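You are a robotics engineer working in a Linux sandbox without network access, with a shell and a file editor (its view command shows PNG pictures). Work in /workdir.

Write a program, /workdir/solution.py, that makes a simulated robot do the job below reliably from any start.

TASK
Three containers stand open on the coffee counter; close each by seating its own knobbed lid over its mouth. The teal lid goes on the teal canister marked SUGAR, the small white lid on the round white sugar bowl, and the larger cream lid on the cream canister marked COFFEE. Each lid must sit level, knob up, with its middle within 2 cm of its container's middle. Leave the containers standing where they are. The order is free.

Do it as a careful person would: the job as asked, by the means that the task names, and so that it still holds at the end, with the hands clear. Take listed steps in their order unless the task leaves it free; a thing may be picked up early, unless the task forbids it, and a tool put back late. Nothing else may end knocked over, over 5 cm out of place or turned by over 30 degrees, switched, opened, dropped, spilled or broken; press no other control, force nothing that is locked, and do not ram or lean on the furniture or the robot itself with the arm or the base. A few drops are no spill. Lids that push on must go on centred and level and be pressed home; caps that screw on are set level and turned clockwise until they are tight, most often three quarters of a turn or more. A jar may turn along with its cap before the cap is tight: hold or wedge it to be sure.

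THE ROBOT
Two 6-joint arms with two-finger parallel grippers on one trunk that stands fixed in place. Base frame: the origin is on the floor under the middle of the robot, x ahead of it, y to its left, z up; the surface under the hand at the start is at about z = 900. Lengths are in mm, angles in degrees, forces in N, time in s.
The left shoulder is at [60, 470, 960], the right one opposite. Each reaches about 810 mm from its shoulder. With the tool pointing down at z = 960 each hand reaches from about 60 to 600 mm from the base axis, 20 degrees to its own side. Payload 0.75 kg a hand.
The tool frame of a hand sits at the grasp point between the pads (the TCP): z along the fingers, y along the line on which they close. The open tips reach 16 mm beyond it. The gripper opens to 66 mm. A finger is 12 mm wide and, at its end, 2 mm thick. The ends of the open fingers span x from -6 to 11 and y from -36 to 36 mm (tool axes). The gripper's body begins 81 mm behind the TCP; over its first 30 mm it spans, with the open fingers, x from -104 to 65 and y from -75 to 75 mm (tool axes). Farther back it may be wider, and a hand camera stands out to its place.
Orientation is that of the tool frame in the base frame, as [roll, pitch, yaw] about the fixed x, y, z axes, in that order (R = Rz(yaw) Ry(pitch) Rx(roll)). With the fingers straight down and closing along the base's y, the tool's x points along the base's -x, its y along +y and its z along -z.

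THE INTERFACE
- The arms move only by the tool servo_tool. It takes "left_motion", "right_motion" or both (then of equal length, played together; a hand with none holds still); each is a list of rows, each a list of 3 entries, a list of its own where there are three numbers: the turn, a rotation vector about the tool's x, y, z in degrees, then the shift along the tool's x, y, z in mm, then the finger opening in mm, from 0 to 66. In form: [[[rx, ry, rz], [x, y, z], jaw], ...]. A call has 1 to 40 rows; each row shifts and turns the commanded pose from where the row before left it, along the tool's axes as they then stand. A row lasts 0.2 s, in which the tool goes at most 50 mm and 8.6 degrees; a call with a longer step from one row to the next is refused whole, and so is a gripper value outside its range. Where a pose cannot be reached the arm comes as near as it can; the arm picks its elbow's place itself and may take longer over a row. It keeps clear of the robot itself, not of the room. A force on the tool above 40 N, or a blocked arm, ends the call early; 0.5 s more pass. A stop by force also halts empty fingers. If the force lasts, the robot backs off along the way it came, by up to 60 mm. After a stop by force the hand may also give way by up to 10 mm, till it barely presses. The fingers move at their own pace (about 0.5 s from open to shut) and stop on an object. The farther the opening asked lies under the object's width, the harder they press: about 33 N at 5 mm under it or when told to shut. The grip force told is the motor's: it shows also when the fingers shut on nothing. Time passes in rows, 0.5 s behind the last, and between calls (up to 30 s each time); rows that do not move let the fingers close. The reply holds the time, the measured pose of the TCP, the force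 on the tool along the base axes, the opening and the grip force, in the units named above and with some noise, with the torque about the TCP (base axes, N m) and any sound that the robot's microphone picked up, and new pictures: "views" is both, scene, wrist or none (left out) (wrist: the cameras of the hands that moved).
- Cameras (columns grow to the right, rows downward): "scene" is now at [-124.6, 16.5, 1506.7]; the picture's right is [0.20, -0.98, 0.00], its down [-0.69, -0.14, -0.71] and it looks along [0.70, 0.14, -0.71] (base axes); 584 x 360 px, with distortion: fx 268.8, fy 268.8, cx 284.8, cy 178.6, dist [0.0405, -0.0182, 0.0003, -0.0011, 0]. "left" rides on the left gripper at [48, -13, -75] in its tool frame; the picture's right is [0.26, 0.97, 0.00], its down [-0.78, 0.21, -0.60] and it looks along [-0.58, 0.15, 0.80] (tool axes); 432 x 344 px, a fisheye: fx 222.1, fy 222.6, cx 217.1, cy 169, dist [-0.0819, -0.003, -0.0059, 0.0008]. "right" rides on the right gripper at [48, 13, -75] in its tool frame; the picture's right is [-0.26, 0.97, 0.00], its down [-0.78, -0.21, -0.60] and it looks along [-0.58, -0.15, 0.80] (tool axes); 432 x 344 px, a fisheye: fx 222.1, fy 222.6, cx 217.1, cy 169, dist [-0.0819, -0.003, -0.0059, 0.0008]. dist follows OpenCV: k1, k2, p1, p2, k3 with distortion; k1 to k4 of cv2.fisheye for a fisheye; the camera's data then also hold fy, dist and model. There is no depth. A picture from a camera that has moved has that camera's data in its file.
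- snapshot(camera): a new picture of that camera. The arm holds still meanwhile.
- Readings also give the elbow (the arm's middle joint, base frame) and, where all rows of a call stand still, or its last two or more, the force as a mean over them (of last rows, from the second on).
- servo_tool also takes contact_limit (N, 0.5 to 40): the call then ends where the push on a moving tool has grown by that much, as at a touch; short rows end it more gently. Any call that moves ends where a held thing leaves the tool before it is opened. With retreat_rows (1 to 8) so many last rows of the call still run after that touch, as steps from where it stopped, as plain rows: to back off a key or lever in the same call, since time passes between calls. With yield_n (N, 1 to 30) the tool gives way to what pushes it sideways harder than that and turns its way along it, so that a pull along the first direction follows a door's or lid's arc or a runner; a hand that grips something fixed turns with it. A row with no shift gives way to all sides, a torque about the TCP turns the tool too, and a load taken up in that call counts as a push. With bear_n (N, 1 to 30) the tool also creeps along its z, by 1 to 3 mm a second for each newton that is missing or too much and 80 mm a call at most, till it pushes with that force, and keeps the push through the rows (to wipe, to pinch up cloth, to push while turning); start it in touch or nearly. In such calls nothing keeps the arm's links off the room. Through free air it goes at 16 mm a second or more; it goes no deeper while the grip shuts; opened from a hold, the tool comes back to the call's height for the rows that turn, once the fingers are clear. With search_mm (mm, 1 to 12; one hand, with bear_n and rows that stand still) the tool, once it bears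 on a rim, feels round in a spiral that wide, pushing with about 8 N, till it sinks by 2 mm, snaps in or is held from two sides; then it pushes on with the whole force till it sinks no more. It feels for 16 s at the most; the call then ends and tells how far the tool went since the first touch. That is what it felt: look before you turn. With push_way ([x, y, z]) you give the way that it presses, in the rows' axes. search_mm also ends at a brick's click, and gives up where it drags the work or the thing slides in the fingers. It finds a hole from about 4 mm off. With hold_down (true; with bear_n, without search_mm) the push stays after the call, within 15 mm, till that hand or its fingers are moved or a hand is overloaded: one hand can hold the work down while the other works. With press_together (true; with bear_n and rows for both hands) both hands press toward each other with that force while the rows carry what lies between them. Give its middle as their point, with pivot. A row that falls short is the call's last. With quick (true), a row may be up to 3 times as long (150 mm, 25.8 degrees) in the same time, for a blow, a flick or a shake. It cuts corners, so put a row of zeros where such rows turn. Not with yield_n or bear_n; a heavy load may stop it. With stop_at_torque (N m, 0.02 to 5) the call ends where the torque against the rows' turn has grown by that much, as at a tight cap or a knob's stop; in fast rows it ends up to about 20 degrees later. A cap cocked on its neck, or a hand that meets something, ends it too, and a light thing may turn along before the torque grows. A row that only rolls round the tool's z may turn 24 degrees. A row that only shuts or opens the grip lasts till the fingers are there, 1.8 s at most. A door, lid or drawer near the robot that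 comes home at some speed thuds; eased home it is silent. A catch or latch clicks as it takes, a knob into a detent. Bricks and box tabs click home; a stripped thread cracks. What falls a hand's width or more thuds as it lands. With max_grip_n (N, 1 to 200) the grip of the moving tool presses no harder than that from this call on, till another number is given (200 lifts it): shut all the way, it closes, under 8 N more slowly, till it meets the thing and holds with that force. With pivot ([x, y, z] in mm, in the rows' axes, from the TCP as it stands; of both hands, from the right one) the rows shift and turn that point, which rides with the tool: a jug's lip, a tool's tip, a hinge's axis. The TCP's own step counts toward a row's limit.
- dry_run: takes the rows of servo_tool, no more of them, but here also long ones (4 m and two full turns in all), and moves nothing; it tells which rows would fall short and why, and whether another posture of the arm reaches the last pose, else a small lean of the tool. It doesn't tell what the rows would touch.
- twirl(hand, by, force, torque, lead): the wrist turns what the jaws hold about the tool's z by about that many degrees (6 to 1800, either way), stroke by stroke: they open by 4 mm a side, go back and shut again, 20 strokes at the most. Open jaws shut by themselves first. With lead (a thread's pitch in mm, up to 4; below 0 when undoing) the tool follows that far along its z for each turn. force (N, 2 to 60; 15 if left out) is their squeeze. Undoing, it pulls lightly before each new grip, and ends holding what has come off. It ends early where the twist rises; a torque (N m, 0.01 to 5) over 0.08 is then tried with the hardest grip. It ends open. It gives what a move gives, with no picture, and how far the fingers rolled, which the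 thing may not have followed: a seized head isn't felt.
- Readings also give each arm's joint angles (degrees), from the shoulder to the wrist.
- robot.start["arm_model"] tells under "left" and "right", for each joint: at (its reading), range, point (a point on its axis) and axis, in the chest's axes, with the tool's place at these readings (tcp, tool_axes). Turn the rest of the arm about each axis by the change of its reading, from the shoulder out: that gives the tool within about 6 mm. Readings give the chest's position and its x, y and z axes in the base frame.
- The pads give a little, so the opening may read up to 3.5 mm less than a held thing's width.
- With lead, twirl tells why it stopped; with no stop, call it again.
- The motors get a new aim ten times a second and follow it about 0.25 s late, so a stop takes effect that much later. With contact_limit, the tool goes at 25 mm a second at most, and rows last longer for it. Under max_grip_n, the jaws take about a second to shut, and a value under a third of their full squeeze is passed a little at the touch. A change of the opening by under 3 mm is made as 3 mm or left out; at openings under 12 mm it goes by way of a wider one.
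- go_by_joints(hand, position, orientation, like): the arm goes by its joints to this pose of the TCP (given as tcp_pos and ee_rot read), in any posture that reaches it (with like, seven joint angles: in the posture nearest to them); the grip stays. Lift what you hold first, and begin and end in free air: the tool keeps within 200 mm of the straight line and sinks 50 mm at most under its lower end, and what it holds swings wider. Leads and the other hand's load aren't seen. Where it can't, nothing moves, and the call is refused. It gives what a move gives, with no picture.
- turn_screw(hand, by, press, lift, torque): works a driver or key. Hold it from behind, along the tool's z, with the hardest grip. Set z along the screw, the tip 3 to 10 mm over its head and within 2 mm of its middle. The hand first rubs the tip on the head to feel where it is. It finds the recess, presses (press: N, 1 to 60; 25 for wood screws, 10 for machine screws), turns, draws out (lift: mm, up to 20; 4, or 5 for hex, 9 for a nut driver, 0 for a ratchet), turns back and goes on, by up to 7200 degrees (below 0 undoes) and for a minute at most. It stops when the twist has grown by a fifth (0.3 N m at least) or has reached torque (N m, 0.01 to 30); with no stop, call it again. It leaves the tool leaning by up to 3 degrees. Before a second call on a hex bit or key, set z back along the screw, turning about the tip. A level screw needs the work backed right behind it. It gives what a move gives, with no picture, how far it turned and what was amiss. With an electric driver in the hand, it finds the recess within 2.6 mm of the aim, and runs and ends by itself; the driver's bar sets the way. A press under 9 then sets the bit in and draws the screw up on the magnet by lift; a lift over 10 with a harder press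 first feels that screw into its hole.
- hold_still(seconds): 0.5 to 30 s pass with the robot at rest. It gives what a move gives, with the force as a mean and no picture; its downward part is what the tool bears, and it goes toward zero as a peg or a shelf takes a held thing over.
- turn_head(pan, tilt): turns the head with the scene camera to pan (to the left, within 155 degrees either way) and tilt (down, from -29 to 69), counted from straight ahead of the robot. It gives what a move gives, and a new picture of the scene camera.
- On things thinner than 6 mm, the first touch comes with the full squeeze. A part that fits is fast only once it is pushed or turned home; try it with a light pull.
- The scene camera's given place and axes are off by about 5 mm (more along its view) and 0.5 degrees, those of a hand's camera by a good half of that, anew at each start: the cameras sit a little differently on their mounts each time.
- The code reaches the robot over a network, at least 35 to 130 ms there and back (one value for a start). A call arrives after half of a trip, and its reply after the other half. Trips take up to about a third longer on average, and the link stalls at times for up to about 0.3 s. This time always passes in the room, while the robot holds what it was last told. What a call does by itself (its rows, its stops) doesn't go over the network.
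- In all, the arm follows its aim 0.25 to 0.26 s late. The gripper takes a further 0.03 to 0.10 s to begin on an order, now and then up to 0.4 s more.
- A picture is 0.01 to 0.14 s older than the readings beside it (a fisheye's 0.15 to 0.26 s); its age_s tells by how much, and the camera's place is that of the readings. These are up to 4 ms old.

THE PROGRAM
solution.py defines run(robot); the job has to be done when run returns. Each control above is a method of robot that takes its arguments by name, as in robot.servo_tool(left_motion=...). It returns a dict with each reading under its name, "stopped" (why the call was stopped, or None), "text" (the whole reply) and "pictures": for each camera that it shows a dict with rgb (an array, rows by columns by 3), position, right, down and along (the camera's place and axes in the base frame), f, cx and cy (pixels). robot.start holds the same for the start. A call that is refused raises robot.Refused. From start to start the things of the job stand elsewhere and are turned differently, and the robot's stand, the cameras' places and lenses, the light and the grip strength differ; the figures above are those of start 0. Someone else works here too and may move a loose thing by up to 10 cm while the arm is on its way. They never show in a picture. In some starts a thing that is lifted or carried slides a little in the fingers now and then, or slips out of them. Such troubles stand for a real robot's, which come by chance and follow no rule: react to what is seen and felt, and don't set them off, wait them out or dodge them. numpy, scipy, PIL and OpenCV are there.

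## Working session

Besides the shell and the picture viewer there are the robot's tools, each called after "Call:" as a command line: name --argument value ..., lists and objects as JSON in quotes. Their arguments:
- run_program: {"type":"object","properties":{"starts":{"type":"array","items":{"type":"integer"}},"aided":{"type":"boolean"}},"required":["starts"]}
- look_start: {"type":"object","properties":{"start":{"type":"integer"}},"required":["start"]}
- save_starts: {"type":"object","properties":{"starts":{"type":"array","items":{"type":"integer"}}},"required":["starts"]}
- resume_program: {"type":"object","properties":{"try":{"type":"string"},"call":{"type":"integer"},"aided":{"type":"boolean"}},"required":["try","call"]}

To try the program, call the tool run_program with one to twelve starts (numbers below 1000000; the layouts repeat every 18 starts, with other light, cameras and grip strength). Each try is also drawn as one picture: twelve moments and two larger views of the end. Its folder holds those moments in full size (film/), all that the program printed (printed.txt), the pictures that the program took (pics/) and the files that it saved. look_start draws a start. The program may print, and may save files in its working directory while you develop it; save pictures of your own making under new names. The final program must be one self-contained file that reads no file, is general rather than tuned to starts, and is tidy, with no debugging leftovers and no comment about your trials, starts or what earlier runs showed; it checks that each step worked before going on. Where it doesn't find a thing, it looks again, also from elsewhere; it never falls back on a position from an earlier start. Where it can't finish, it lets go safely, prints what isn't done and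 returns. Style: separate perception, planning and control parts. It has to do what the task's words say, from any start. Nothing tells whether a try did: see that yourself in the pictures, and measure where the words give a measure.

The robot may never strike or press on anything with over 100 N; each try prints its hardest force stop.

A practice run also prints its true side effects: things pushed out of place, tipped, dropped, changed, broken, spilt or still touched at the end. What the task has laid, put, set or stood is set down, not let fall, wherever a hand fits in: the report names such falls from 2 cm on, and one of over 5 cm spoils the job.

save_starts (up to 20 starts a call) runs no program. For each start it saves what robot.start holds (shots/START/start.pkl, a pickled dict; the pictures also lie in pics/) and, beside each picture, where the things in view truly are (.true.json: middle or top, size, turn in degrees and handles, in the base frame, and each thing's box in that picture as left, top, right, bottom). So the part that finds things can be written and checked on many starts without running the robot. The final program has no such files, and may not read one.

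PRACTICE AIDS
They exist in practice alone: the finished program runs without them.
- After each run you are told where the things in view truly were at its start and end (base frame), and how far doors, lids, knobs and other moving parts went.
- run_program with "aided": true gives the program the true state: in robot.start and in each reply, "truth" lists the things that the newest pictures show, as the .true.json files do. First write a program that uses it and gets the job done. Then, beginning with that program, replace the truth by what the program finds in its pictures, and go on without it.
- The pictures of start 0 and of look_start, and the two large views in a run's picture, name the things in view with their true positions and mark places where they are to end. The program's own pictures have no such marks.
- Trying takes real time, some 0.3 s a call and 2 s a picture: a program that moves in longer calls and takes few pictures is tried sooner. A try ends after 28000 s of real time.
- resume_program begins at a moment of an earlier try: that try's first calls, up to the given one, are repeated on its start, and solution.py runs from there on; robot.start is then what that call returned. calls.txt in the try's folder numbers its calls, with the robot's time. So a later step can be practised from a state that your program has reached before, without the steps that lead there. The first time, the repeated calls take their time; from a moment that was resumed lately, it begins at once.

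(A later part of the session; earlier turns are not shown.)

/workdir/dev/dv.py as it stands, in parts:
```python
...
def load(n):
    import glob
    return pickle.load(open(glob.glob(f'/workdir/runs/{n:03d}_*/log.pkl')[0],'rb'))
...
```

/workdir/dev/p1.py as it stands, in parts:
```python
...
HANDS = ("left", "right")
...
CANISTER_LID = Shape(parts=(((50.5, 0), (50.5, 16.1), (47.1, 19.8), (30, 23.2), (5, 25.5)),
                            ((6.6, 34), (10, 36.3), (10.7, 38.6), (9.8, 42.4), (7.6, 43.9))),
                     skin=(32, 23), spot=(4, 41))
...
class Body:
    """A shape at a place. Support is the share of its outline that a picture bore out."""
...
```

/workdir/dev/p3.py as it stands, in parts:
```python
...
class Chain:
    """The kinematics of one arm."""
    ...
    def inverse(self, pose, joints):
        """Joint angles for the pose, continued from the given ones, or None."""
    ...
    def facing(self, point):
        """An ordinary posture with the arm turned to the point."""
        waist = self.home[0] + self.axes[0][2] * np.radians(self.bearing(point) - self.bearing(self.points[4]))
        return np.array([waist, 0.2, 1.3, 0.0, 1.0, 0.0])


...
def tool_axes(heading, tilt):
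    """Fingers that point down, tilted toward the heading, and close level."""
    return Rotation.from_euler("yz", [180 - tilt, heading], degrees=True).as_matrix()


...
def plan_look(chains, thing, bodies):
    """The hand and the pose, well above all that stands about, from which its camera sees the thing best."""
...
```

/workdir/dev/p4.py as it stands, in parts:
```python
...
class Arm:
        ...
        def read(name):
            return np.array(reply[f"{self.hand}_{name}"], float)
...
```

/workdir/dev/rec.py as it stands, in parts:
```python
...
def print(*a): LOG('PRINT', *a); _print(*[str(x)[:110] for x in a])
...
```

```bash
cd /workdir/dev; cat p4.py
```

```text
# ----------------------------------------------------------------------------------------------
# Control
# ----------------------------------------------------------------------------------------------

TOUCH = 17.0        # force reading, friction included, at which a lid surely rests on something
PRESS = 33.0        # force reading up to which a lid is pressed home
LIGHT_PUSH = 8.0    # a command this many mm too low presses with a few newtons
SEATED = 4.0        # largest measured gap under a lid that is all the way down
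FINGERTIP = 15.0    # a knob that has slid this far beyond the TCP is about to fall
STEEP = 25.0        # a lid on the counter that leans by more degrees is laid flat first
STRAY = 140.0       # how far a thing may get from its place by being pushed or dropped
TRIES = 10          # per container; the later half only after the others have had their turn


class Arm:
    """Moves one arm in the base frame.

    It keeps track of its command (aim), of how its joints last turned (trend), and of whether the
    lid that it works on has snapped on and not popped off since (pressed_home).
    """

    def __init__(self, robot, hand):
        self.robot, self.hand = robot, hand
        self.chain = Chain(robot.start, hand)
        self.take_reading(robot.start)
        self.aim, self.is_parked, self.jaw = self.pose, False, OPEN
        self.trend, self.pressed_home = np.zeros(6), False
        camera = View(robot.start["pictures"][hand])
        self.mount = (camera.axes @ (self.pose[0] - camera.eye), camera.axes @ self.pose[1])
        self.mount_error = finger_shift(camera, self.pose, self.gap)
        self.parked = (np.array([290.0, self.chain.shoulder[1], COUNTER + 230]), tool_axes(0, 20))

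    def take_reading(self, reply):
        def read(name):
            return np.array(reply[f"{self.hand}_{name}"], float)
        self.pose = (read("tcp_pos"), Rotation.from_euler("xyz", read("ee_rot"), degrees=True).as_matrix())
        self.all_joints = read("joint angles")
        self.joints = np.radians(self.all_joints)[self.chain.live]
        self.force, self.gap = read("force"), float(read("finger_gap"))

    def look(self):
        """A picture from the hand's camera; its place also gives a fresh reading of the pose."""
        view = View(self.robot.snapshot(camera=self.hand)["pictures"][self.hand])
        self.pose = (view.eye + view.axes.T @ self.mount[0], view.axes.T @ self.mount[1])
        view.eye -= self.pose[1] @ self.mount_error
        view.mask_fingers(self.pose, self.gap)
        return view

    def command(self, control, aim, **arguments):
        """Makes one call that should leave the command at the aim."""
        try:
            reply = control(**arguments)
        except self.robot.Refused as refusal:
            raise Trouble(f"a move was refused: {refusal}") from None
        before = self.joints
        self.take_reading(reply)
        self.trend, self.is_parked = self.joints - before, False
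        for sound in re.findall("snap|pop", str(reply.get("heard"))):
            self.pressed_home = sound == "snap"
        if reply["stopped"] or "out of reach" in reply["text"]:
            self.aim = self.pose
            raise Trouble(reply["stopped"] or f"the {self.hand} hand fell short")
        self.aim = aim

    def play(self, poses):
        """Commands the poses, one row each."""
        for first in range(0, len(poses), 40):
            chunk = poses[first:first + 40]
            rows = [[np.degrees(rotvec_of(a[1].T @ b[1])).tolist(), (a[1].T @ (b[0] - a[0])).tolist(), self.jaw]
                    for a, b in zip([self.aim] + chunk, chunk)]
            self.command(self.robot.servo_tool, chunk[-1], **{self.hand + "_motion": rows})

    def move(self, *waypoints, step=35.0):
        aims = self.chain.commands([self.pose] + through([self.pose, *waypoints], step), self.aim, self.joints)
        self.play(aims + aims[-1:])

    def travel(self, pose):
        """Takes the empty hand up, across and down to the pose."""
        self.move(*plan_travel(self.pose, pose))

    def park(self):
        """Takes the empty hand out of the way. A move to an absolute pose rids the aim of the rows' errors."""
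        if self.is_parked:
            return
        position, angles = self.parked[0], Rotation.from_matrix(self.parked[1]).as_euler("xyz", degrees=True)
        for retreat in (0, 25, 25, 50, 50):
            with suppress(Trouble):
                if retreat:
                    inward = unit((self.chain.shoulder - self.aim[0]) * [1, 1, 0])
                    self.play(between(self.aim, (self.aim[0] + retreat * (UP + 0.7 * inward), self.aim[1]), 15.0))
                if np.linalg.norm(self.pose[0] - position) > 25:
                    self.travel(self.parked)
                self.command(self.robot.go_by_joints, self.parked, hand=self.hand, position=position.tolist(),
                             orientation=angles.tolist(), like=self.all_joints.tolist())
                self.is_parked, self.jaw = True, OPEN
                return
        raise Trouble(f"the {self.hand} hand does not get clear")

    def nudge(self, pose):
        self.play(self.chain.fine_commands(self.pose, pose, self.aim, self.joints, self.trend))

    def settle(self, pose, level=0.7, height=1.5):
        """Comes down to within that many mm of the pose, in shrinking steps so that no joint has to turn back."""
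        for _ in range(7):
            error = pose_error(pose, self.pose)
            above = -error[2]
            centred = np.hypot(*error[:2]) < level and np.linalg.norm(error[3:]) < 7
            if above < (height if centred else -height / 2):
                return
            self.nudge(lifted(pose, min(above - 0.8, 0.35 * above)))
            if self.force[2] > TOUCH:
                return

    def lower(self, pose):
        """Goes down the upright through the pose, to its height, a snap, or till the hand is borne up."""
        heights, self.pressed_home = [self.pose[0][2]], False
        while heights[-1] > pose[0][2] and not self.pressed_home:
            self.nudge(lifted(pose, heights[-1] - 3 - pose[0][2]))
            heights.append(self.pose[0][2])
            if self.force[2] > TOUCH or (len(heights) > 3 and heights[-4] - heights[-1] < 1.5):
                return

    def press(self):
        """Presses straight down, harder and harder: a little beyond a snap, or else as hard as any fit needs."""
        start = self.pose
        for _ in range(24):
            if self.force[2] > (TOUCH if self.pressed_home else PRESS):
                self.pressed_home = True
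                return
            if self.pose[0][2] < start[0][2] - 12:
                return
            self.nudge(lifted(start, self.pose[0][2] - 3.5 - start[0][2]))

    def ease(self):
        """Takes the push off, except for a light one on a snapped lid, which the least pull may pop off."""
        offset = self.chain.forward(self.joints)[1] @ ([0.1, 0.9] @ self.chain.slack(self.pose))
        neutral = (self.pose[0] + offset[:3], turn(offset[3:] / 200) @ self.pose[1])
        kept = LIGHT_PUSH / max(LIGHT_PUSH, neutral[0][2] - self.aim[0][2]) if self.pressed_home else 0.0
        self.play(between(self.aim, part_way(neutral, self.aim, kept), 8.0))

    def set_jaw(self, opening):
        self.jaw = opening
        self.play([self.aim] * 2)

    def in_tool(self, body):
        return body.moved(-self.pose[0], self.pose[1].T, self.pose[0])

    def from_tool(self, body):
        return body.moved(self.pose[0], self.pose[1])


@dataclass
class Mouth:
    """Where a lid meets its container's rim, by the readings of one hand with these axes, and how it was left."""
    hand: str
    axes: np.ndarray
    rim: Body
    offset: np.ndarray      # of the rim from the container's foot on the head camera's map
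    covered: bool = False

    def follow(self, container):
        """Goes along with a container that is seen to stand elsewhere."""
        if container.support and level_distance(container.foot + self.offset, self.rim.foot) > 8:
            self.rim = replace(self.rim, foot=container.foot + self.offset)


class Worker:
    """An arm that works by its own camera.

    It learns how its readings differ from the head camera's map (offset) and how the true hand is
    tilted against them (skew, in the tool frame). Held is the lid in its fingers, in the tool frame.
    """

    def __init__(self, arm):
        self.arm = arm
        self.offset, self.skew = np.zeros(3), np.eye(3)
        self.held = None

    @property
    def loaded(self):
        return self.held is not None and self.arm.gap > 6

    def sight(self, kind, expected, window, lean=4.0):
        """Finds a thing near where it is expected. Gives it in the base frame and in the tool frame."""
        arm = self.arm
        view, lean = arm.look(), max(lean, min(7.0, expected.tilt))
        seen = locate(view, kind, arm.from_tool(arm.in_tool(expected).moved(0, self.skew.T)), window, lean)
        if seen is None:
            raise Trouble(f"the {kind.name} is not where it was")
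        seen = arm.in_tool(seen)
        if lean < 7 and expected.tilt < 0.1:
            self.skew = swing(seen.axis, arm.pose[1].T @ UP)
        return arm.from_tool(seen.moved(0, self.skew)), seen

    def scout(self, kind, guess, pose, bodies):
        """Looks from the pose for a thing, which may lie askew among the bodies. Gives it as on the map."""
        self.arm.travel((pose[0] + self.offset, pose[1]))
        body = guess.moved(self.offset)
        for window in (55, 25):
            body, _ = self.sight(kind, body, window, lean=7 if kind.shape.lip else 21)
        body = body.moved(-self.offset)
        if body.support < 0.6 or not can_rest(body, bodies):
            raise Trouble(f"the {kind.name} is not made out")
        upright = kind.shape.lip or body.tilt < 7 and body.foot[2] < COUNTER + 30
        return replace(body, axis=UP if upright else body.axis)

    def survey(self, pair, container, axes):
        """Measures the container's mouth from the pose that will put the lid on it."""
        arm = self.arm
        body = container.moved(self.offset)
        arm.travel(backed(holding(pair, lid_on_rim(pair, body), axes), STAND_OFF))
        body, _ = self.sight(pair.container, body, 40)
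        arm.move(lifted(holding(pair, lid_on_rim(pair, body), axes), 20), step=15)
        body, _ = self.sight(pair.container, body, 12)
        arm.settle(holding(pair, lid_on_rim(pair, body), axes), level=2, height=4)
        body, seen = self.sight(pair.container, body, 8)
        self.offset = body.top - container.top
        rim = lid_on_rim(pair, arm.from_tool(seen))
        return Mouth(arm.hand, axes, rim, rim.foot - container.foot)

    def pick(self, pair, lid, axes):
        """Closes the fingers on the lid's knob."""
        arm = self.arm
        body = lid.moved(self.offset)
        arm.travel(backed(holding(pair, body, axes), STAND_OFF))
        body, seen = self.sight(pair.lid, body, 40)
        for _ in range(3):
            arm.move(lifted(holding(pair, body, axes), 24), step=15)
            body, seen = self.sight(pair.lid, body, 12)
            for above, level, height in ((6, 2.0, 3.0), (0, 0.9, 0.8)):
                miss = seen.at(pair.knob) - pair.grip
                arm.settle(lifted((arm.pose[0] + arm.pose[1] @ self.skew @ miss, axes), above), level, height)
                body, seen = self.sight(pair.lid, body, 8)
            if np.linalg.norm(seen.at(pair.knob) - pair.grip) < 3:
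                break
        else:
            raise Trouble("the fingers do not get round the knob")
        self.held, arm.pressed_home = seen.moved(-seen.at(pair.knob) * [0, 1, 0]), False
        arm.set_jaw(0.0)
        self.check_hold(pair)

    def check_hold(self, pair):
        """Measures anew how the lid lies in the fingers. Gives the picture."""
        arm = self.arm
        if not self.loaded:
            raise Trouble(f"the {pair.lid.name} is not in the fingers")
        view = arm.look()
        for window, lean, enough in ((8, 7, 0.7), (16, 21, SURE)):
            fits = map(arm.in_tool, fits_near(view, arm.from_tool(self.held), window, lean))
            seen = best_of([fit for fit in fits if abs(fit.at(pair.knob)[1]) < 3])
            if seen and seen.support >= enough:
                self.held = seen
                return view
        raise Trouble(f"the {pair.lid.name} is not seen in the fingers")

    def bring(self, pair, goal, axes, bodies, slack=np.inf):
        """Carries the held lid to just above the goal, unless its knob hangs by more than slack once it is lifted."""
        arm = self.arm
        start, *route = plan_carry(arm.chain, arm.joints, lifted(arm.pose, HOVER),
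                                   lifted(placing(self.held, goal, axes), HOVER), self.held,
                                   [body.moved(self.offset) for body in bodies])
        height = self.held.moved(*start).lowest - SAG
        arm.move(lifted(arm.pose, 15), start, step=25)
        self.check_hold(pair)
        if self.held.at(pair.knob)[2] > slack:
            raise Trouble(f"the {pair.lid.name} has slid to the fingertips")
        short = height - arm.from_tool(self.held).lowest
        if short > 0:
            route = [lifted(pose, short + SAG) for pose in (start, *route)]
        arm.move(*route, step=25)
        self.check_hold(pair)

    def is_sunk(self, pair, mouth):
        """Whether the held lid is down at its seat, or so nearly that pressing will do the rest."""
        gap = gap_under(pair, self.arm.from_tool(self.held), mouth.rim)
        return -SEATED < gap < SEATED + 3 * pair.snaps

    def seat(self, pair, mouth):
        """Lowers the hovering lid to its seat.

        A lid that catches on the rim tips over it: toward where it belongs if it goes inside the
        rim, and away from there if it goes outside. The next attempt is shifted accordingly.
        """
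        arm, bias = self.arm, np.zeros(3)
        for _ in range(6):
            for above, level in ((8, 1.5), (3, 0.7)):
                view = self.check_hold(pair)
                mouth.rim = rim_under(view, pair, mouth.rim, arm.from_tool(self.held))
                pose = placing(self.held, mouth.rim.moved(bias), mouth.axes)
                arm.settle(lifted(pose, above), level, height=2.5)
            arm.lower(lifted(pose, -pair.sink - 8))
            self.check_hold(pair)
            if self.is_sunk(pair, mouth):
                return
            lid = arm.from_tool(self.held)
            if gap_under(pair, lid, mouth.rim) < 0:
                raise Trouble(f"the {pair.container.name} is not under the lid")
            bias = 0.8 * bias + (-2.0 if pair.snaps else 1.2) * unit((lid.axis - mouth.rim.axis) * [1, 1, 0])
            arm.move(lifted(arm.pose, HOVER), step=8)
        raise Trouble(f"the {pair.lid.name} does not sink in")

    def put_down(self, pair, spots, bodies):
        """Sets the held lid on the counter at the first spot that will do, or else on what lies under it."""
        arm = self.arm
        with suppress(Trouble):
            tilt = angle_between(-self.held.axis, UP)
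            lid, axes = plan_rest(arm.chain, pair, tilt, spots, bodies)
            self.bring(pair, lid.moved(self.offset, axes @ self.skew.T @ axes.T, lid.foot), axes, bodies)
        if self.loaded:
            arm.lower(lifted(arm.pose, COUNTER - 25 - arm.from_tool(self.held).foot[2]))

    def let_go(self):
        """Eases the push on a held lid, opens a little and rises clear."""
        arm = self.arm
        if self.held is None:
            return
        with suppress(Trouble):
            arm.ease()
        self.held = None
        arm.set_jaw(min(OPEN, arm.gap + 10))
        arm.move(lifted(arm.pose, 25), step=12)

    def inspect(self, pair, mouth):
        """Checks from close by that the lid sits level, centred and all the way down."""
        self.arm.jaw = OPEN
        self.arm.move(lifted(holding(pair, mouth.rim, mouth.axes), 25), step=12)
        lid = locate(self.arm.look(), pair.lid, mouth.rim.moved(-pair.sink * mouth.rim.axis), 16, 7)
        if not lid or abs(gap_under(pair, lid, mouth.rim)) > SEATED or level_distance(lid.foot, mouth.rim.foot) > 16:
            raise Trouble(f"the {pair.lid.name} does not sit right")
        if pair.snaps and not self.arm.pressed_home:
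            raise Trouble(f"the {pair.lid.name} has not snapped home")


class Job:
    """Keeps the head camera's map of the counter and closes the containers one by one."""

    def __init__(self, robot):
        self.robot = robot
        self.workers = {hand: Worker(Arm(robot, hand)) for hand in HANDS}
        self.chains = {hand: worker.arm.chain for hand, worker in self.workers.items()}
        self.things, self.mouths, self.closed, self.overview = {}, {}, set(), None

    def use(self, hand):
        """Parks all hands but this one and gives its worker."""
        for worker in self.workers.values():
            if worker.arm.hand != hand:
                worker.arm.park()
        return self.workers.get(hand)

    def glance(self, pan=0, tilt=46):
        """A picture from the head with the hands masked."""
        view = View(self.robot.turn_head(pan=pan, tilt=tilt)["pictures"]["scene"])
        for worker in self.workers.values():
            view.mask_hull(gripper_points(OPEN) @ worker.arm.pose[1].T + worker.arm.pose[0] - worker.offset)
        return view

    def containers(self):
        return [self.things[pair.container.name] for pair in PAIRS if pair.container.name in self.things]

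    def is_in_front(self, place):
        """Whether the place is short of the clutter behind the containers."""
        return not self.containers() or place[0] < np.median([body.foot[0] for body in self.containers()]) + 20

    def is_plausible(self, name, place):
        """Whether the thing can have got there."""
        if name in self.things and self.things[name].shape.tall:
            return level_distance(place, self.things[name].foot) < STRAY
        return self.is_in_front(place) or any(level_distance(body.foot, place) < STRAY for body in self.containers())

    def look_round(self):
        """Brings the map up to date. A container that is not made out stays on it as an obstacle."""
        self.use(None)
        kinds = [pair.container for pair in PAIRS] + [pair.closed for pair in self.mouths]
        view = self.overview = self.glance()
        found = find_standing(view, kinds + [pair.lid for pair in PAIRS if pair not in self.closed])
        found.update(find_standing(view, [MILK_JUG], found.values()))
        self.things = {name: replace(body, support=0.0)
                       for name, body in {**found, **self.things}.items() if body.shape.tall}
        found = {name: body for name, body in found.items() if self.is_plausible(name, body.foot)}
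        self.things.update(found)
        self.closed -= {pair for pair in PAIRS if pair.container.name in found and found[pair.container.name].shape.lip}

    def obstacles(self, kind):
        """All that is on the map except the thing of this kind."""
        return [replace(body, shape=JUG_WITH_HANDLE) if body.shape == JUG else body
                for name, body in self.things.items() if name != kind.name]

    def hiding_places(self, pair, kind):
        """Where a thing may be: where it was left, where the head sees or half sees it, on or behind other things."""
        guesses = [self.things[kind.name]] if kind.name in self.things else []
        own = self.things.get(pair.container.name) if kind == pair.lid else None
        if own and not (own.shape.lip and own.support):    # it is not seen to be open
            covered = pair in self.mouths and self.mouths[pair].covered
            guesses.insert(0 if covered else 1, Body(kind.shape, own.at(pair.seat)))
        yield from (replace(guess, shape=kind.shape) for guess in guesses)
        self.use(None)
        others = [body for name, body in self.things.items() if name != kind.name]
        for view in (self.glance(14, 40), self.glance(-14, 52)):
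            yield from [body for body in half_seen(view, kind, others) if self.is_plausible(kind.name, body.foot)][:2]
        for body in self.containers():
            yield Body(kind.shape, body.foot + 105 * unit((body.foot - view.eye) * [1, 1, 0]))
        if kind == pair.lid:
            tops = [Body(kind.shape, body.top) for body in sorted(self.containers(), key=lambda body: body is own)
                    if body.shape.lip]
            yield from (lid for lid in tops if can_rest(lid, others))

    def find(self, pair, kind, trust):
        """A thing's place on the map. Without trust in the head camera, a hand goes to look."""
        mapped = self.things.get(kind.name)
        if trust and mapped:
            return mapped
        containers = [body for body in self.containers() if body is not mapped]
        for guess in self.hiding_places(pair, kind):
            with suppress(Trouble):
                hand, pose = plan_look(self.chains, guess, self.obstacles(kind))
                body = self.use(hand).scout(kind, guess, pose, containers)
                if not mapped or np.linalg.norm(body.foot - mapped.foot) > 35 or body.tilt > 0:
                    self.things[kind.name] = replace(body, support=0.0)
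                self.use(None)
                return self.things[kind.name]
        raise Trouble(f"the {kind.name} is not found")

    def prepare(self, pair, lid, trust):
        """The measured mouth and the axes with which to take the lid, which may lie on that mouth already."""
        mouth = self.mouths.get(pair)
        if mouth:
            mouth.follow(self.things[pair.container.name])
            if lid.lowest > COUNTER + 30 and level_distance(lid.foot, mouth.rim.foot) < 65:
                return mouth, swing(UP, lid.axis) @ mouth.axes
        container = self.find(pair, pair.container, trust)
        if lies_on(lid, container):
            raise Trouble("the mouth is covered and cannot be measured")
        try:
            plan = plan_transfer(self.chains, pair, lid, lid_on_rim(pair, container), self.obstacles(pair.lid))
        except Trouble:
            self.lay_free(pair, lid)
            raise
        self.mouths[pair] = self.use(plan.hand).survey(pair, container, plan.place)
        return self.mouths[pair], plan.pick

    def carry_over(self, pair, worker, mouth):
        """Takes the held lid into the mouth, provided that the container still stands there."""
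        worker.bring(pair, mouth.rim, mouth.axes, self.obstacles(pair.lid), FINGERTIP)
        container, lid = self.things[pair.container.name], worker.arm.from_tool(worker.held).moved(-worker.offset)
        others = [lid] + [body for body in self.things.values() if body is not container]
        if has_moved(self.glance(), replace(container, shape=pair.container.shape), others):
            raise Trouble(f"the {pair.container.name} has been moved")
        worker.seat(pair, mouth)

    def set_aside(self, pair, worker, origin, back=True):
        """Puts the held lid back where it came from, or else on a free spot near there."""
        kinds = [other.container for other in PAIRS if other not in self.closed]
        bodies = self.obstacles(pair.lid) + list(find_standing(self.glance(), kinds).values())
        spots = [origin] if back and origin[2] < COUNTER + 15 else []
        for margin in (30, 12, 2):
            bare = bare_spots(self.overview, pair.lid.shape.radius + margin)
            spots += [spot for spot in bare[np.argsort(level_distance(bare, origin))] if self.is_in_front(spot)]
        worker.put_down(pair, spots, bodies)

    def lay_free(self, pair, lid):
        """Takes up a lid that leans on something or is hemmed in, and lays it flat on a free spot."""
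        hand, axes = plan_grip(self.chains, pair, lid, self.obstacles(pair.lid))
        worker = self.use(hand)
        worker.arm.jaw = NARROW
        try:
            worker.pick(pair, lid, axes)
            self.set_aside(pair, worker, lid.foot, back=False)
        finally:
            worker.let_go()

    def close(self, pair, trust):
        """One attempt at a container. Whatever goes wrong, a lid in the fingers is set down before they open."""
        lid = self.find(pair, pair.lid, trust)
        if lid.tilt > STEEP and lid.lowest < COUNTER + 30:
            self.lay_free(pair, lid)
            return
        mouth, axes = self.prepare(pair, lid, trust)
        worker = self.use(mouth.hand)
        try:
            worker.pick(pair, lid, axes)
            del self.things[pair.lid.name]
            if not worker.is_sunk(pair, mouth):
                self.carry_over(pair, worker, mouth)
            if pair.snaps:
                worker.arm.press()
        except Trouble:
            if worker.loaded and not worker.is_sunk(pair, mouth):
                with suppress(Trouble):
                    self.set_aside(pair, worker, lid.foot)
            raise
        finally:
            mouth.covered = worker.loaded and worker.is_sunk(pair, mouth)
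            worker.let_go()
        worker.inspect(pair, mouth)
        self.closed.add(pair)
        self.things[pair.container.name].shape = pair.closed.shape

    def run(self):
        """Works till a last look round, with both hands parked, leaves nothing to do or to try."""
        tries = dict.fromkeys(PAIRS, 0)
        while True:
            self.look_round()
            waiting = [pair for pair in PAIRS if pair not in self.closed and tries[pair] < TRIES]
            if not waiting:
                return
            pair = min(waiting, key=lambda pair: tries[pair] >= TRIES / 2)
            tries[pair] += 1
            try:
                self.close(pair, trust=tries[pair] == 1)
            except Trouble as trouble:
                print(f"{pair.container.name}: {trouble}")


def run(robot):
    job = Job(robot)
    try:
        job.run()
    except Trouble as trouble:
        print(trouble)
    for pair in PAIRS:
        if pair not in job.closed:
            print(f"Not done: the {pair.container.name} is not closed with the {pair.lid.name}.")
```

```bash
cd /workdir/dev; cat rec.py; cat ed.py; cat v.sh w.sh; cat inj5.py; ls ../runs 2>/dev/null | tail -40; ls ..
```

```text
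# ---- development recorder
import pickle as _pk, time as _time, traceback as _tb
np.set_printoptions(precision=1, suppress=True, linewidth=200)
_log, _lines, _fits, _state = [], [], [], {'t': 0}
def LOG(*a): _lines.append(f"{len(_log)-1:3} " + ' '.join(f'{x:.2f}' if isinstance(x, float) else str(x) for x in a))
class _Rec:
    def __init__(s, r): s._r = r; s.start = r.start; s.Refused = r.Refused; _log.append(('start', r.start))
    def __getattr__(s, n):
        def f(**k):
            r = getattr(s._r, n)(**k); _log.append((n, r)); _state['t'] = r.get('t', _state['t'])
            if r.get('stopped'): LOG('STOP', r['stopped'])
            for l in r['text'].split('\n'):
                if any(w in l for w in ('sound', 'heard', 'thud', 'click', 'out of reach', 'slid')): LOG('TEXT', l)
            return r
        return f
def _wrap(name, after):
    g = globals()[name]
    def f(*a, **k):
        t = _time.process_time(); r = g(*a, **k); after(r, _time.process_time() - t, *a, **k); return r
    globals()[name] = f
def _true(kind, near):
    T = [t for t in _log[-1][1].get('truth', []) if ('lid' in t['name']) == ('lid' in kind.name) and 'tilt' in t]
    if not T: return ''
    t = min(T, key=lambda t: np.linalg.norm(np.array(t['centre']) - near)); return f"true {t['centre']} {t['tilt']}"
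def _loc(r, dt, view, kind, guess, *a, **k):
    _fits.append((len(_log) - 1, kind.name, guess.foot, guess.axis, None if r is None else (r.foot, r.axis, r.support), a))
    LOG('  locate', kind.name, *(['NONE', guess.foot] if r is None else [r.foot, 'd', r.foot - guess.foot, 'ax', np.degrees(r.axis[:2]), float(r.support)]), f'{dt:.1f}s', _true(kind, guess.foot))
_wrap('locate', _loc)
_wrap('find_standing', lambda r, dt, *a, **k: LOG('found', '; '.join(f'{k[:7]}{"*" * (b.shape.tall and not b.shape.lip)} {b.foot[:2].round()} {b.support:.2f}' for k, b in r.items())))
_wrap('plan_transfer', lambda r, dt, ch, pair, lid, goal, *a: LOG('plan', pair.lid.name, r and (r.hand, round(angle_between(-r.place[:, 2], UP)), round(float(r.cost), 1), [round(float(np.degrees(np.arctan2(-R[0, 1], R[1, 1])) - ch[r.hand].bearing(b.foot))) for R, b in ((r.pick, lid), (r.place, goal))]), f'{dt:.1f}s', 't', _state['t']))
_aims = []
_cmd = Arm.command
def _command(s, *a, **k):
    try: _cmd(s, *a, **k)
    finally: _aims.append((len(_log) - 1, s.hand, s.aim))
Arm.command = _command
_mv = Arm.move
def _move(s, *w, **k):
    _mv(s, *w, **k); LOG('   move', _tb.extract_stack()[-2].name, s.pose[0] - w[-1][0], s.pose[0].round())
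Arm.move = _move
_wrap('plan_look', lambda r, dt, ch, g, b: LOG('look', r[0], g.foot.round(), round(g.tilt), round(angle_between(-r[1][1][:, 2], UP))))
_wrap('plan_grip', lambda r, dt, ch, p, lid, b: LOG('grip', r[0], lid.foot.round(), round(lid.tilt), round(angle_between(-r[1][:, 2], lid.axis)), Rotation.from_matrix(r[1]).as_euler('xyz', degrees=True).round()))
_nud = Arm.nudge
def _nudge(s, p):
    _nud(s, p); LOG('   ' + _tb.extract_stack()[-2].name, s.pose[0] - p[0], s.aim[0] - s.pose[0], s.force.round(), float(s.pose[0][2]))
Arm.nudge = _nudge
_chk = Worker.check_hold
def _check(s, pair):
    h = s.held
    try: return _chk(s, pair)
    finally:
        g, r = s.arm.from_tool(h), (None if s.held is h else s.arm.from_tool(s.held))
        if _log[-1][0] == 'snapshot': _loc(r, 0, None, pair.lid, g, 'held')
        _lines[-1] += f' | knob {s.held.at(pair.knob)} gap {s.arm.gap}'
Worker.check_hold = _check
_wrap('finger_shift', lambda r, *a: LOG('mount', r))
_wrap('has_moved', lambda r, dt, v, b, o: LOG('moved', r, len(v.trace(b, o)[0]), fit_standing(v, b, o).foot - b.foot, float(fit_standing(v, b, o).support)))
_wrap('gap_under', lambda r, dt, p, lid, rim: LOG('   gap', _tb.extract_stack()[-3].name, float(r), angle_between(lid.axis, rim.axis), lid.foot - rim.at(-p.sink)))
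_wrap('rim_under', lambda r, dt, v, p, rim, lid: r is rim or LOG('   rim', r.foot - rim.foot))
_wrap('plan_rest', lambda r, *a: LOG('rest', r[0].foot))
_run, _print = run, print
def print(*a): LOG('PRINT', *a); _print(*[str(x)[:110] for x in a])
def run(robot):
    try: _run(_Rec(robot))
    except Exception: LOG(_tb.format_exc()); raise
    finally:
        _pk.dump(_log, open('log.pkl', 'wb')); _pk.dump(_fits, open('fits.pkl', 'wb')); _pk.dump(_aims, open('aims.pkl', 'wb')); open('dev.txt', 'w').write('\n'.join(_lines) + '\n')
def sub(fn,a,b):
    s=open(fn).read(); assert s.count(a)==1,(fn,a,s.count(a)); open(fn,'w').write(s.replace(a,b))
def cut(fn,a,z,b):
    s=open(fn).read(); assert s.count(a)==1,(fn,a,s.count(a)); i=s.index(a); j=s.index(z,i+1) if z else len(s); open(fn,'w').write(s[:i]+b+s[j:])
cd /workdir/runs; sed 's/ [0-9]\.[0-9]s//; s/  */ /g; s/\[ /[/g; s/locate //; s/array//' $1/dev.txt
cd /workdir/dev; sh v.sh $1 | grep -E " plan | look | grip |PRINT|STOP|NONE| rest |Error|heard|reach" | cut -c1-${2:-95} | sed 's/TEXT heard: //; s/^ //' | tr '\n' '|'; echo

# ---- fault injection: stand each lid on its edge against its container first
_rng = np.random.default_rng()
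_leant = set()
_close = Job.close
def _close_leaning(s, pair, trust):
    if pair in _leant: return _close(s, pair, trust)
    _leant.add(pair)
    lid = s.find(pair, pair.lid, trust); c = s.things[pair.container.name]; B = s.obstacles(pair.lid)
    goals = [g for g in leaning_on(c, pair.lid.shape) if g.tilt > 45]
    for k in _rng.permutation(len(goals)):
        g = goals[k]
        if any(level_distance(g.foot, b.foot) < b.shape.radius + 55 for b in B if b is not c): continue
        out = unit(g.axis * [1, 1, 0]); g = g.moved(9 * out) if pair.snaps else g.moved(-3 * out, turn(0.12 * np.cross(UP, out)), g.foot)
        opts = [(best_axes(s.chains[h], pair, g, t, (0, 100), B), best_axes(s.chains[h], pair, lid, t, (0, 120), B), h) for h in HANDS for t in (-10, 0, 10)]
        (c1, place), (c2, pick), hand = min(opts, key=lambda o: o[0][0] + o[1][0])
        if c1 + c2 < 12: break
    else: raise Trouble('INJ no goal')
    w = s.use(hand); a = w.arm
    w.pick(pair, lid, pick)
    now = a.from_tool(w.held.moved(0, w.skew)); w.offset = now.top - lid.top
    P = placing(w.held, g.moved(w.offset), place)
    a.move(no_lower(a.pose, 1085), no_lower(P, 1085), lifted(P, 8), step=20)
    a.settle(lifted(P, -2)); a.set_jaw(40.0); w.held = None
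    a.move(backed(a.pose, 40), step=15); a.jaw = OPEN
    raise Trouble(f"INJECTED lean {g.foot.round()} {g.axis.round(1)}")
Job.close = _close_leaning
023_start1021
024_start0
024_start1021
024_start16
025_start2016
025_start2017
025_start2018
025_start2019
025_start2020
025_start2021
025_start2022
025_start2023
025_start2024
026_start2025
026_start2026
026_start2027
026_start2028
026_start2029
026_start2030
026_start2031
026_start2032
026_start2033
027_start2032
027_start2033
028_start2032
029_start2033
030_start2033
031_start2033
032_start2030
032_start4
032_start9
033_start2030
034_start2030
035_start1
035_start14
035_start9
036_start21
036_start24
036_start32
036_start35
dev
pics
runs
shots
solution.py
start0
```

```bash
cd /workdir/runs; python3 - <<'E'
import pickle,glob,collections,numpy as np
D=collections.defaultdict(list)
for f in sorted(glob.glob('*/fits.pkl')):
    run=f.split('/')[0]
    if int(run[:3])<15 or run.startswith('036'): continue
    try: F=pickle.load(open(f,'rb'))
    except Exception as e: continue
    for i,name,gf,ga,r,a in F:
        if r is None: continue
        D[(name,str(a[0]))].append((round(float(r[2]),2),run,i))
for k in sorted(D):
    v=sorted(D[k]); print(k,len(v),'med',v[len(v)//2][0],[ (x[0],x[1][:3]+x[1][9:]) for x in v[:5]])
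E
```

```text
('COFFEE canister', '12') 22 med 0.9 [(0.81, '0272033'), (0.85, '01617'), (0.85, '0191021'), (0.86, '01617'), (0.86, '0241021')]
('COFFEE canister', '40') 22 med 0.91 [(0.85, '0231021'), (0.85, '02416'), (0.86, '01616'), (0.86, '0191021'), (0.86, '0241021')]
('COFFEE canister', '55') 8 med 0.91 [(0.88, '0157'), (0.88, '0324'), (0.88, '0329'), (0.88, '0359'), (0.91, '01617')]
('COFFEE canister', '8') 22 med 0.88 [(0.79, '0272033'), (0.83, '01617'), (0.83, '01617'), (0.86, '0324'), (0.87, '0191021')]
('SUGAR canister', '12') 26 med 0.84 [(0.8, '0324'), (0.82, '0324'), (0.83, '0150'), (0.83, '01616'), (0.84, '0150')]
('SUGAR canister', '40') 26 med 0.83 [(0.8, '0240'), (0.8, '02416'), (0.8, '0272032'), (0.81, '0240'), (0.81, '0322030')]
('SUGAR canister', '55') 13 med 0.84 [(0.8, '0150'), (0.81, '0240'), (0.82, '01616'), (0.82, '02416'), (0.83, '01616')]
('SUGAR canister', '8') 26 med 0.85 [(0.81, '01616'), (0.81, '0163'), (0.82, '0157'), (0.82, '02416'), (0.82, '0272032')]
('cream lid', '12') 49 med 0.82 [(0.57, '0230'), (0.57, '0231021'), (0.73, '0322030'), (0.77, '01616'), (0.77, '02416')]
('cream lid', '16') 17 med 0.83 [(0.79, '02416'), (0.8, '02416'), (0.81, '02416'), (0.81, '0351'), (0.82, '0241021')]
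('cream lid', '40') 40 med 0.78 [(0.72, '0163'), (0.72, '0241021'), (0.73, '0231021'), (0.73, '0241021'), (0.74, '0231021')]
('cream lid', '55') 32 med 0.77 [(0.5, '0151'), (0.58, '0231021'), (0.68, '0151'), (0.69, '0241021'), (0.69, '0241021')]
('cream lid', '8') 80 med 0.8 [(0.54, '0329'), (0.6, '0329'), (0.73, '02416'), (0.75, '0241021'), (0.75, '0241021')]
('cream lid', 'held') 136 med 0.85 [(0.74, '02416'), (0.75, '0157'), (0.75, '01616'), (0.75, '02416'), (0.77, '02416')]
('sugar bowl', '12') 27 med 0.8 [(0.66, '0150'), (0.67, '0240'), (0.7, '0230'), (0.7, '0240'), (0.74, '0231021')]
('sugar bowl', '40') 27 med 0.79 [(0.71, '0351'), (0.72, '0272033'), (0.73, '0151'), (0.75, '0150'), (0.75, '0151')]
('sugar bowl', '55') 25 med 0.79 [(0.69, '0329'), (0.71, '0329'), (0.74, '0329'), (0.74, '0359'), (0.75, '0359')]
('sugar bowl', '8') 27 med 0.78 [(0.65, '0150'), (0.65, '0240'), (0.67, '0150'), (0.68, '0240'), (0.69, '0230')]
('teal lid', '12') 50 med 0.92 [(0.58, '0230'), (0.86, '0151'), (0.86, '0351'), (0.87, '0157'), (0.88, '0329')]
('teal lid', '16') 17 med 0.95 [(0.93, '0240'), (0.93, '0240'), (0.94, '0240'), (0.94, '02416'), (0.94, '02416')]
('teal lid', '40') 44 med 0.96 [(0.84, '0329'), (0.86, '0359'), (0.87, '0329'), (0.88, '0329'), (0.9, '0230')]
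('teal lid', '55') 32 med 0.93 [(0.88, '0230'), (0.89, '0230'), (0.89, '0359'), (0.9, '0230'), (0.9, '0230')]
('teal lid', '8') 88 med 0.87 [(0.73, '0329'), (0.76, '0329'), (0.78, '0329'), (0.8, '0329'), (0.81, '0157')]
('teal lid', 'held') 143 med 0.87 [(0.79, '0240'), (0.81, '0157'), (0.81, '0163'), (0.81, '0351'), (0.81, '0359')]
('white lid', '12') 49 med 0.83 [(0.54, '0359'), (0.55, '0359'), (0.61, '0359'), (0.69, '0150'), (0.7, '0231021')]
('white lid', '16') 10 med 0.79 [(0.68, '0240'), (0.73, '0241021'), (0.75, '0322030'), (0.75, '0324'), (0.77, '0359')]
('white lid', '40') 37 med 0.85 [(0.6, '0359'), (0.74, '0151'), (0.76, '0151'), (0.77, '0351'), (0.78, '01616')]
('white lid', '55') 29 med 0.88 [(0.78, '0151'), (0.82, '0359'), (0.84, '01617'), (0.85, '0151'), (0.86, '01616')]
('white lid', '8') 80 med 0.83 [(0.52, '0359'), (0.53, '0359'), (0.54, '0359'), (0.55, '0359'), (0.55, '0359')]
('white lid', 'held') 141 med 0.84 [(0.65, '0240'), (0.69, '0230'), (0.7, '0151'), (0.71, '0151'), (0.72, '0150')]
```

```bash
cd /workdir/dev; sh w.sh 036_start35 110 | cut -c1-5000; echo; sh v.sh 036_start35 | tail -25 | cut -c1-170
```

```text
5 plan white lid ('right', 48, 4.1, [-30, 0]) t 11.90|33 PRINT sugar bowl: INJECTED loss 69|36 look left [467. -38. 900.] 0 35|41 look left [564. -23. 900.] 0 35|46 PRINT sugar bowl: no hand can take up the white lid|47 look left [467. -37. 900.] 0 35|52 look left [564. -23. 900.] 0 35|57 PRINT sugar bowl: no hand can take up the white lid|58 look left [467. -38. 900.] 0 35|63 look right [564. -23. 900.] 0 35|68 PRINT sugar bowl: no hand can take up the white lid|69 look left [467. -37. 900.] 0 35|74 look right [564. -23. 900.] 0 35|79 PRINT sugar bowl: no hand can take up the white lid|80 plan cream lid ('right', 30, 0.0, [0, 0]) t 188.10|110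 PRINT COFFEE canister: INJECTED loss 57|115 look left [330. 421. 900.] 0 20|117 cream lid NONE [330.1 421.5 900. ] true [320.0, 200.0, 922.0] 0|117 look right [669. -24. 900.] 0 35|121 cream lid NONE [668.1 -45. 886.2] true [462.0, -43.0, 918.0] 0|121 look right [513. -130. 900.] 0 20|123 cream lid NONE [517.4 -148.9 889.2] true [462.0, -43.0, 918.0] 0|123 look left [547. 93. 900.] 0 20|127 cream lid NONE [547.3 92.8 900. ] true [462.0, -43.0, 918.0] 0|127 look right [564. -23. 965.] 0 35|131 cream lid NONE [564.1 -44.5 951.3] true [462.0, -43.0, 918.0] 0|131 look left [444. 76. 990.] 0 35|135 cream lid NONE [443.7 75.7 990. ] true [462.0, -43.0, 918.0] 0|135 look right [410. -112. 990.] 0 20|139 cream lid NONE [410.7 -131.8 979.2] true [462.0, -43.0, 918.0] 0|139 PRINT COFFEE canister: the cream lid is not found|144 look left [330. 425. 900.] 0 20|146 cream lid NONE [329.8 424.8 900. ] true [320.0, 200.0, 922.0] 0|146 look right [668. -24. 900.] 0 35|150 cream lid NONE [667.8 -44.8 886.3] true [462.0, -43.0, 918.0] 0|150 look right [513. -129. 900.] 0 20|152 cream lid NONE [516.5 -148.5 889.3] true [462.0, -43.0, 918.0] 0|152 look left [547. 93. 900.] 0 20|156 cream lid NONE [547.5 92.7 900. ] true [462.0, -43.0, 918.0] 0|156 look right [563. -23. 965.] 0 35|160 cream lid NONE [563.8 -44.2 951.2] true [462.0, -43.0, 918.0] 0|160 look left [444. 76. 990.] 0 35|164 cream lid NONE [443.8 75.7 990. ] true [462.0, -43.0, 918.0] 0|164 look right [409. -112. 990.] 0 20|168 cream lid NONE [409.7 -131.4 979.2] true [462.0, -43.0, 918.0] 0|168 PRINT COFFEE canister: the cream lid is not found|173 look right [158. -477. 900.] 0 20|174 TEXT right hand out of reach, approached as far as the arm can: row 8 (row 8: the arm can't take that pose|174 look left [335. 423. 900.] 0 20|175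 TEXT right hand out of reach, approached as far as the arm can: row 2 (row 2: the arm can't take that pose|176 TEXT right hand out of reach, approached as far as the arm can: row 3 (row 3: joint 5 at its end (1 is at |177 TEXT right hand out of reach, approached as far as the arm can: row 2 (row 2: joint 5 at its end (1 is at |178 TEXT right hand out of reach, approached as far as the arm can: row 2 (row 2: joint 5 at its end (1 is at |179 TEXT right hand out of reach, approached as far as the arm can: row 2 (row 2: joint 5 at its end (1 is at |179 look left [331. 422. 900.] 0 20|180 TEXT right hand out of reach, approached as far as the arm can: row 2 (row 2: the arm can't take that pose|181 TEXT right hand out of reach, approached as far as the arm can: row 2 (row 2: joint 5 at its end (1 is at |182 TEXT right hand out of reach, approached as far as the arm can: row 2 (row 2: joint 5 at its end (1 is at |183 TEXT right hand out of reach, approached as far as the arm can: row 2 (row 2: joint 5 at its end (1 is at |184 TEXT right hand out of reach, approached as far as the arm can: row 2 (row 2: joint 5 at its end (1 is at |184 look right [669. -24. 900.] 0 35|185 TEXT right hand out of reach, approached as far as the arm can: row 3 (row 3: the arm can't take that pose|185 look right [514. -130. 900.] 0 20|186 TEXT right hand out of reach, approached as far as the arm can: row 3 (row 3: the arm can't take that pose|186 look left [547. 93. 900.] 0 20|190 cream lid NONE [547.3 92.6 900. ] true [462.0, -43.0, 918.0] 0|190 look right [564. -23. 965.] 0 35|194 cream lid NONE [564.6 -44.6 951.2] true [462.0, -43.0, 918.0] 0|194 look left [444. 76. 990.] 0 35|198 cream lid NONE [443.7 75.6 990. ] true [462.0, -43.0, 918.0] 0|198 look right [410. -112. 990.] 0 20|202 cream lid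 NONE [411.1 -131.9 979.2] true [462.0, -43.0, 918.0] 0|202 PRINT COFFEE canister: the cream lid is not found|207 look left [333. 423. 900.] 0 20|209 cream lid NONE [332.8 423.4 900. ] true [320.0, 200.0, 922.0] 0|209 look left [330. 422. 900.] 0 20|211 cream lid NONE [330.2 422.3 900. ] true [320.0, 200.0, 922.0] 0|211 look right [668. -23. 900.] 0 35|215 cream lid NONE [667.5 -44.8 886.2] true [462.0, -43.0, 918.0] 0|215 look right [513. -130. 900.] 0 20|218 cream lid NONE [451.6 -165. 882.1] true [462.0, -43.0, 918.0] 0|218 look left [548. 93. 900.] 0 20|222 cream lid NONE [547.7 92.6 900. ] true [462.0, -43.0, 918.0] 0|222 look right [563. -23. 965.] 0 35|226 cream lid NONE [563.6 -44.2 951.2] true [462.0, -43.0, 918.0] 0|226 look left

476 look left [330. 425. 900.] 0 20
477 TEXT right hand out of reach, approached as far as the arm can: row 2 (row 2: the arm can't take that pose from this posture; short by 7.0 mm and 0.0 degrees)
478 TEXT right hand out of reach, approached as far as the arm can: row 2 (row 2: the arm can't take that pose from this posture; short by 8.0 mm and 0.0 degrees)
479 TEXT right hand out of reach, approached as far as the arm can: row 2 (row 2: joint 5 at its end (1 is at the shoulder); short by 9.0 mm and 0.0 degrees)
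480 TEXT right hand out of reach, approached as far as the arm can: row 2 (row 2: joint 5 at its end (1 is at the shoulder); short by 10.0 mm and 0.0 degrees)
481 TEXT right hand out of reach, approached as far as the arm can: row 2 (row 2: joint 5 at its end (1 is at the shoulder); short by 10.0 mm and 0.0 degrees)
481 look right [668. -24. 900.] 0 35
481 look right [513. -130. 900.] 0 20
481 look left [548. 92. 900.] 0 35
482 TEXT right hand out of reach, approached as far as the arm can: row 2 (row 2: the arm can't take that pose from this posture; short by 6.0 mm and 0.0 degrees)
483 TEXT right hand out of reach, approached as far as the arm can: row 2 (row 2: joint 5 at its end (1 is at the shoulder); short by 11.0 mm and 0.0 degrees)
484 TEXT right hand out of reach, approached as far as the arm can: row 2 (row 2: joint 5 at its end (1 is at the shoulder); short by 11.0 mm and 0.0 degrees)
485 TEXT right hand out of reach, approached as far as the arm can: row 2 (row 2: joint 5 at its end (1 is at the shoulder); short by 10.0 mm and 0.0 degrees)
486 TEXT right hand out of reach, approached as far as the arm can: row 2 (row 2: joint 5 at its end (1 is at the shoulder); short by 10.0 mm and 0.0 degrees)
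486 look right [563. -23. 965.] 0 35
486 look right [410. -112. 990.] 0 20
486 PRINT COFFEE canister: the cream lid is not found
487 TEXT right hand out of reach, approached as far as the arm can: row 2 (row 2: the arm can't take that pose from this posture; short by 5.0 mm and 0.0 degrees)
488 TEXT right hand out of reach, approached as far as the arm can: row 2 (row 2: joint 5 at its end (1 is at the shoulder); short by 10.0 mm and 0.0 degrees)
489 TEXT right hand out of reach, approached as far as the arm can: row 2 (row 2: joint 5 at its end (1 is at the shoulder); short by 12.0 mm and 0.0 degrees)
490 TEXT right hand out of reach, approached as far as the arm can: row 2 (row 2: joint 5 at its end (1 is at the shoulder); short by 9.0 mm and 0.0 degrees)
491 TEXT right hand out of reach, approached as far as the arm can: row 2 (row 2: joint 5 at its end (1 is at the shoulder); short by 10.0 mm and 0.0 degrees)
491 PRINT the right hand does not get clear
491 PRINT Not done: the sugar bowl is not closed with the white lid.
491 PRINT Not done: the COFFEE canister is not closed with the cream lid.
```

```bash
cd /workdir/dev; sh v.sh 036_start35 | grep -E "^ ?17[3-6] " | cut -c1-260; ls -la ../runs/036_start35; grep -E "^ *(173|174|175|176|491)\b" ../runs/036_start35/calls.txt | cut -c1-300; python3 - <<'E'
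import pickle,sys,numpy as np
exec(open('p1.py').read()+open('p2.py').read()+open('p3.py').read())
np.set_printoptions(precision=1,suppress=True,linewidth=200)
import glob
st=pickle.load(open(sorted(glob.glob('../shots/*/start.pkl'))[0],'rb'))
ch={h:Chain(st,h) for h in HANDS}
print(np.degrees(ch['right'].limits).T, ch['right'].shoulder)
g=Body(CANISTER_LID,np.array([158.,-477,900]))
h,p=plan_look(ch,g,[]); print(h,p[0],Rotation.from_matrix(p[1]).as_euler('xyz',degrees=True))
c=ch[h]; j=c.inverse(p,c.facing(g.foot)); print(np.degrees(j))
jp=c.inverse((np.array([290.,c.shoulder[1],1130]),tool_axes(0,20)),c.facing(np.array([290.,c.shoulder[1],1130]))); print(np.degrees(jp))
E
```

```text
173 look right [158. -477. 900.] 0 20
174 TEXT right hand out of reach, approached as far as the arm can: row 8 (row 8: the arm can't take that pose from this posture; short by 17.0 mm and 0.0 degrees)
174 look left [335. 423. 900.] 0 20
175 TEXT right hand out of reach, approached as far as the arm can: row 2 (row 2: the arm can't take that pose from this posture; short by 7.0 mm and 0.0 degrees)
176 TEXT right hand out of reach, approached as far as the arm can: row 3 (row 3: joint 5 at its end (1 is at the shoulder); short by 11.0 mm and 0.0 degrees)
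total 1488
drwxr-xr-x   2 agent agent    4096 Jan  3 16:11 .
drwxr-xr-x 107 agent agent    4096 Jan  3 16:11 ..
-rw-r--r--   1 agent agent   41250 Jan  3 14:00 aims.pkl
-rw-r--r--   1 agent agent   11017 Jan  1  1970 calls.txt
-rw-r--r--   1 agent agent   40517 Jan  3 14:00 dev.txt
-rw-r--r--   1 agent agent 1306602 Jan  1  1970 film.png
-rw-r--r--   1 agent agent   27451 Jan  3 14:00 fits.pkl
-rw-r--r--   1 agent agent    1141 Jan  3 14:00 printed.txt
-rw-r--r--   1 agent agent   74535 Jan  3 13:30 solution.py
173 404.3 s turn_head
174 410.1 s servo_tool
175 411.1 s servo_tool
176 413.3 s servo_tool
491 1125.5 s servo_tool
[[-175. -104.    2. -175. -105. -175.]
 [ 175.   70.  178.  175.  126.  175.]] [  59.8 -470.   960. ]
right [  88.3 -472.  1094.8] [180.   20.  175.9]
[ -4.2 -74.9 126.4   0.  108.6  -0.1]
[  0.  -35.8 110.4  -0.   85.4  -0. ]
```

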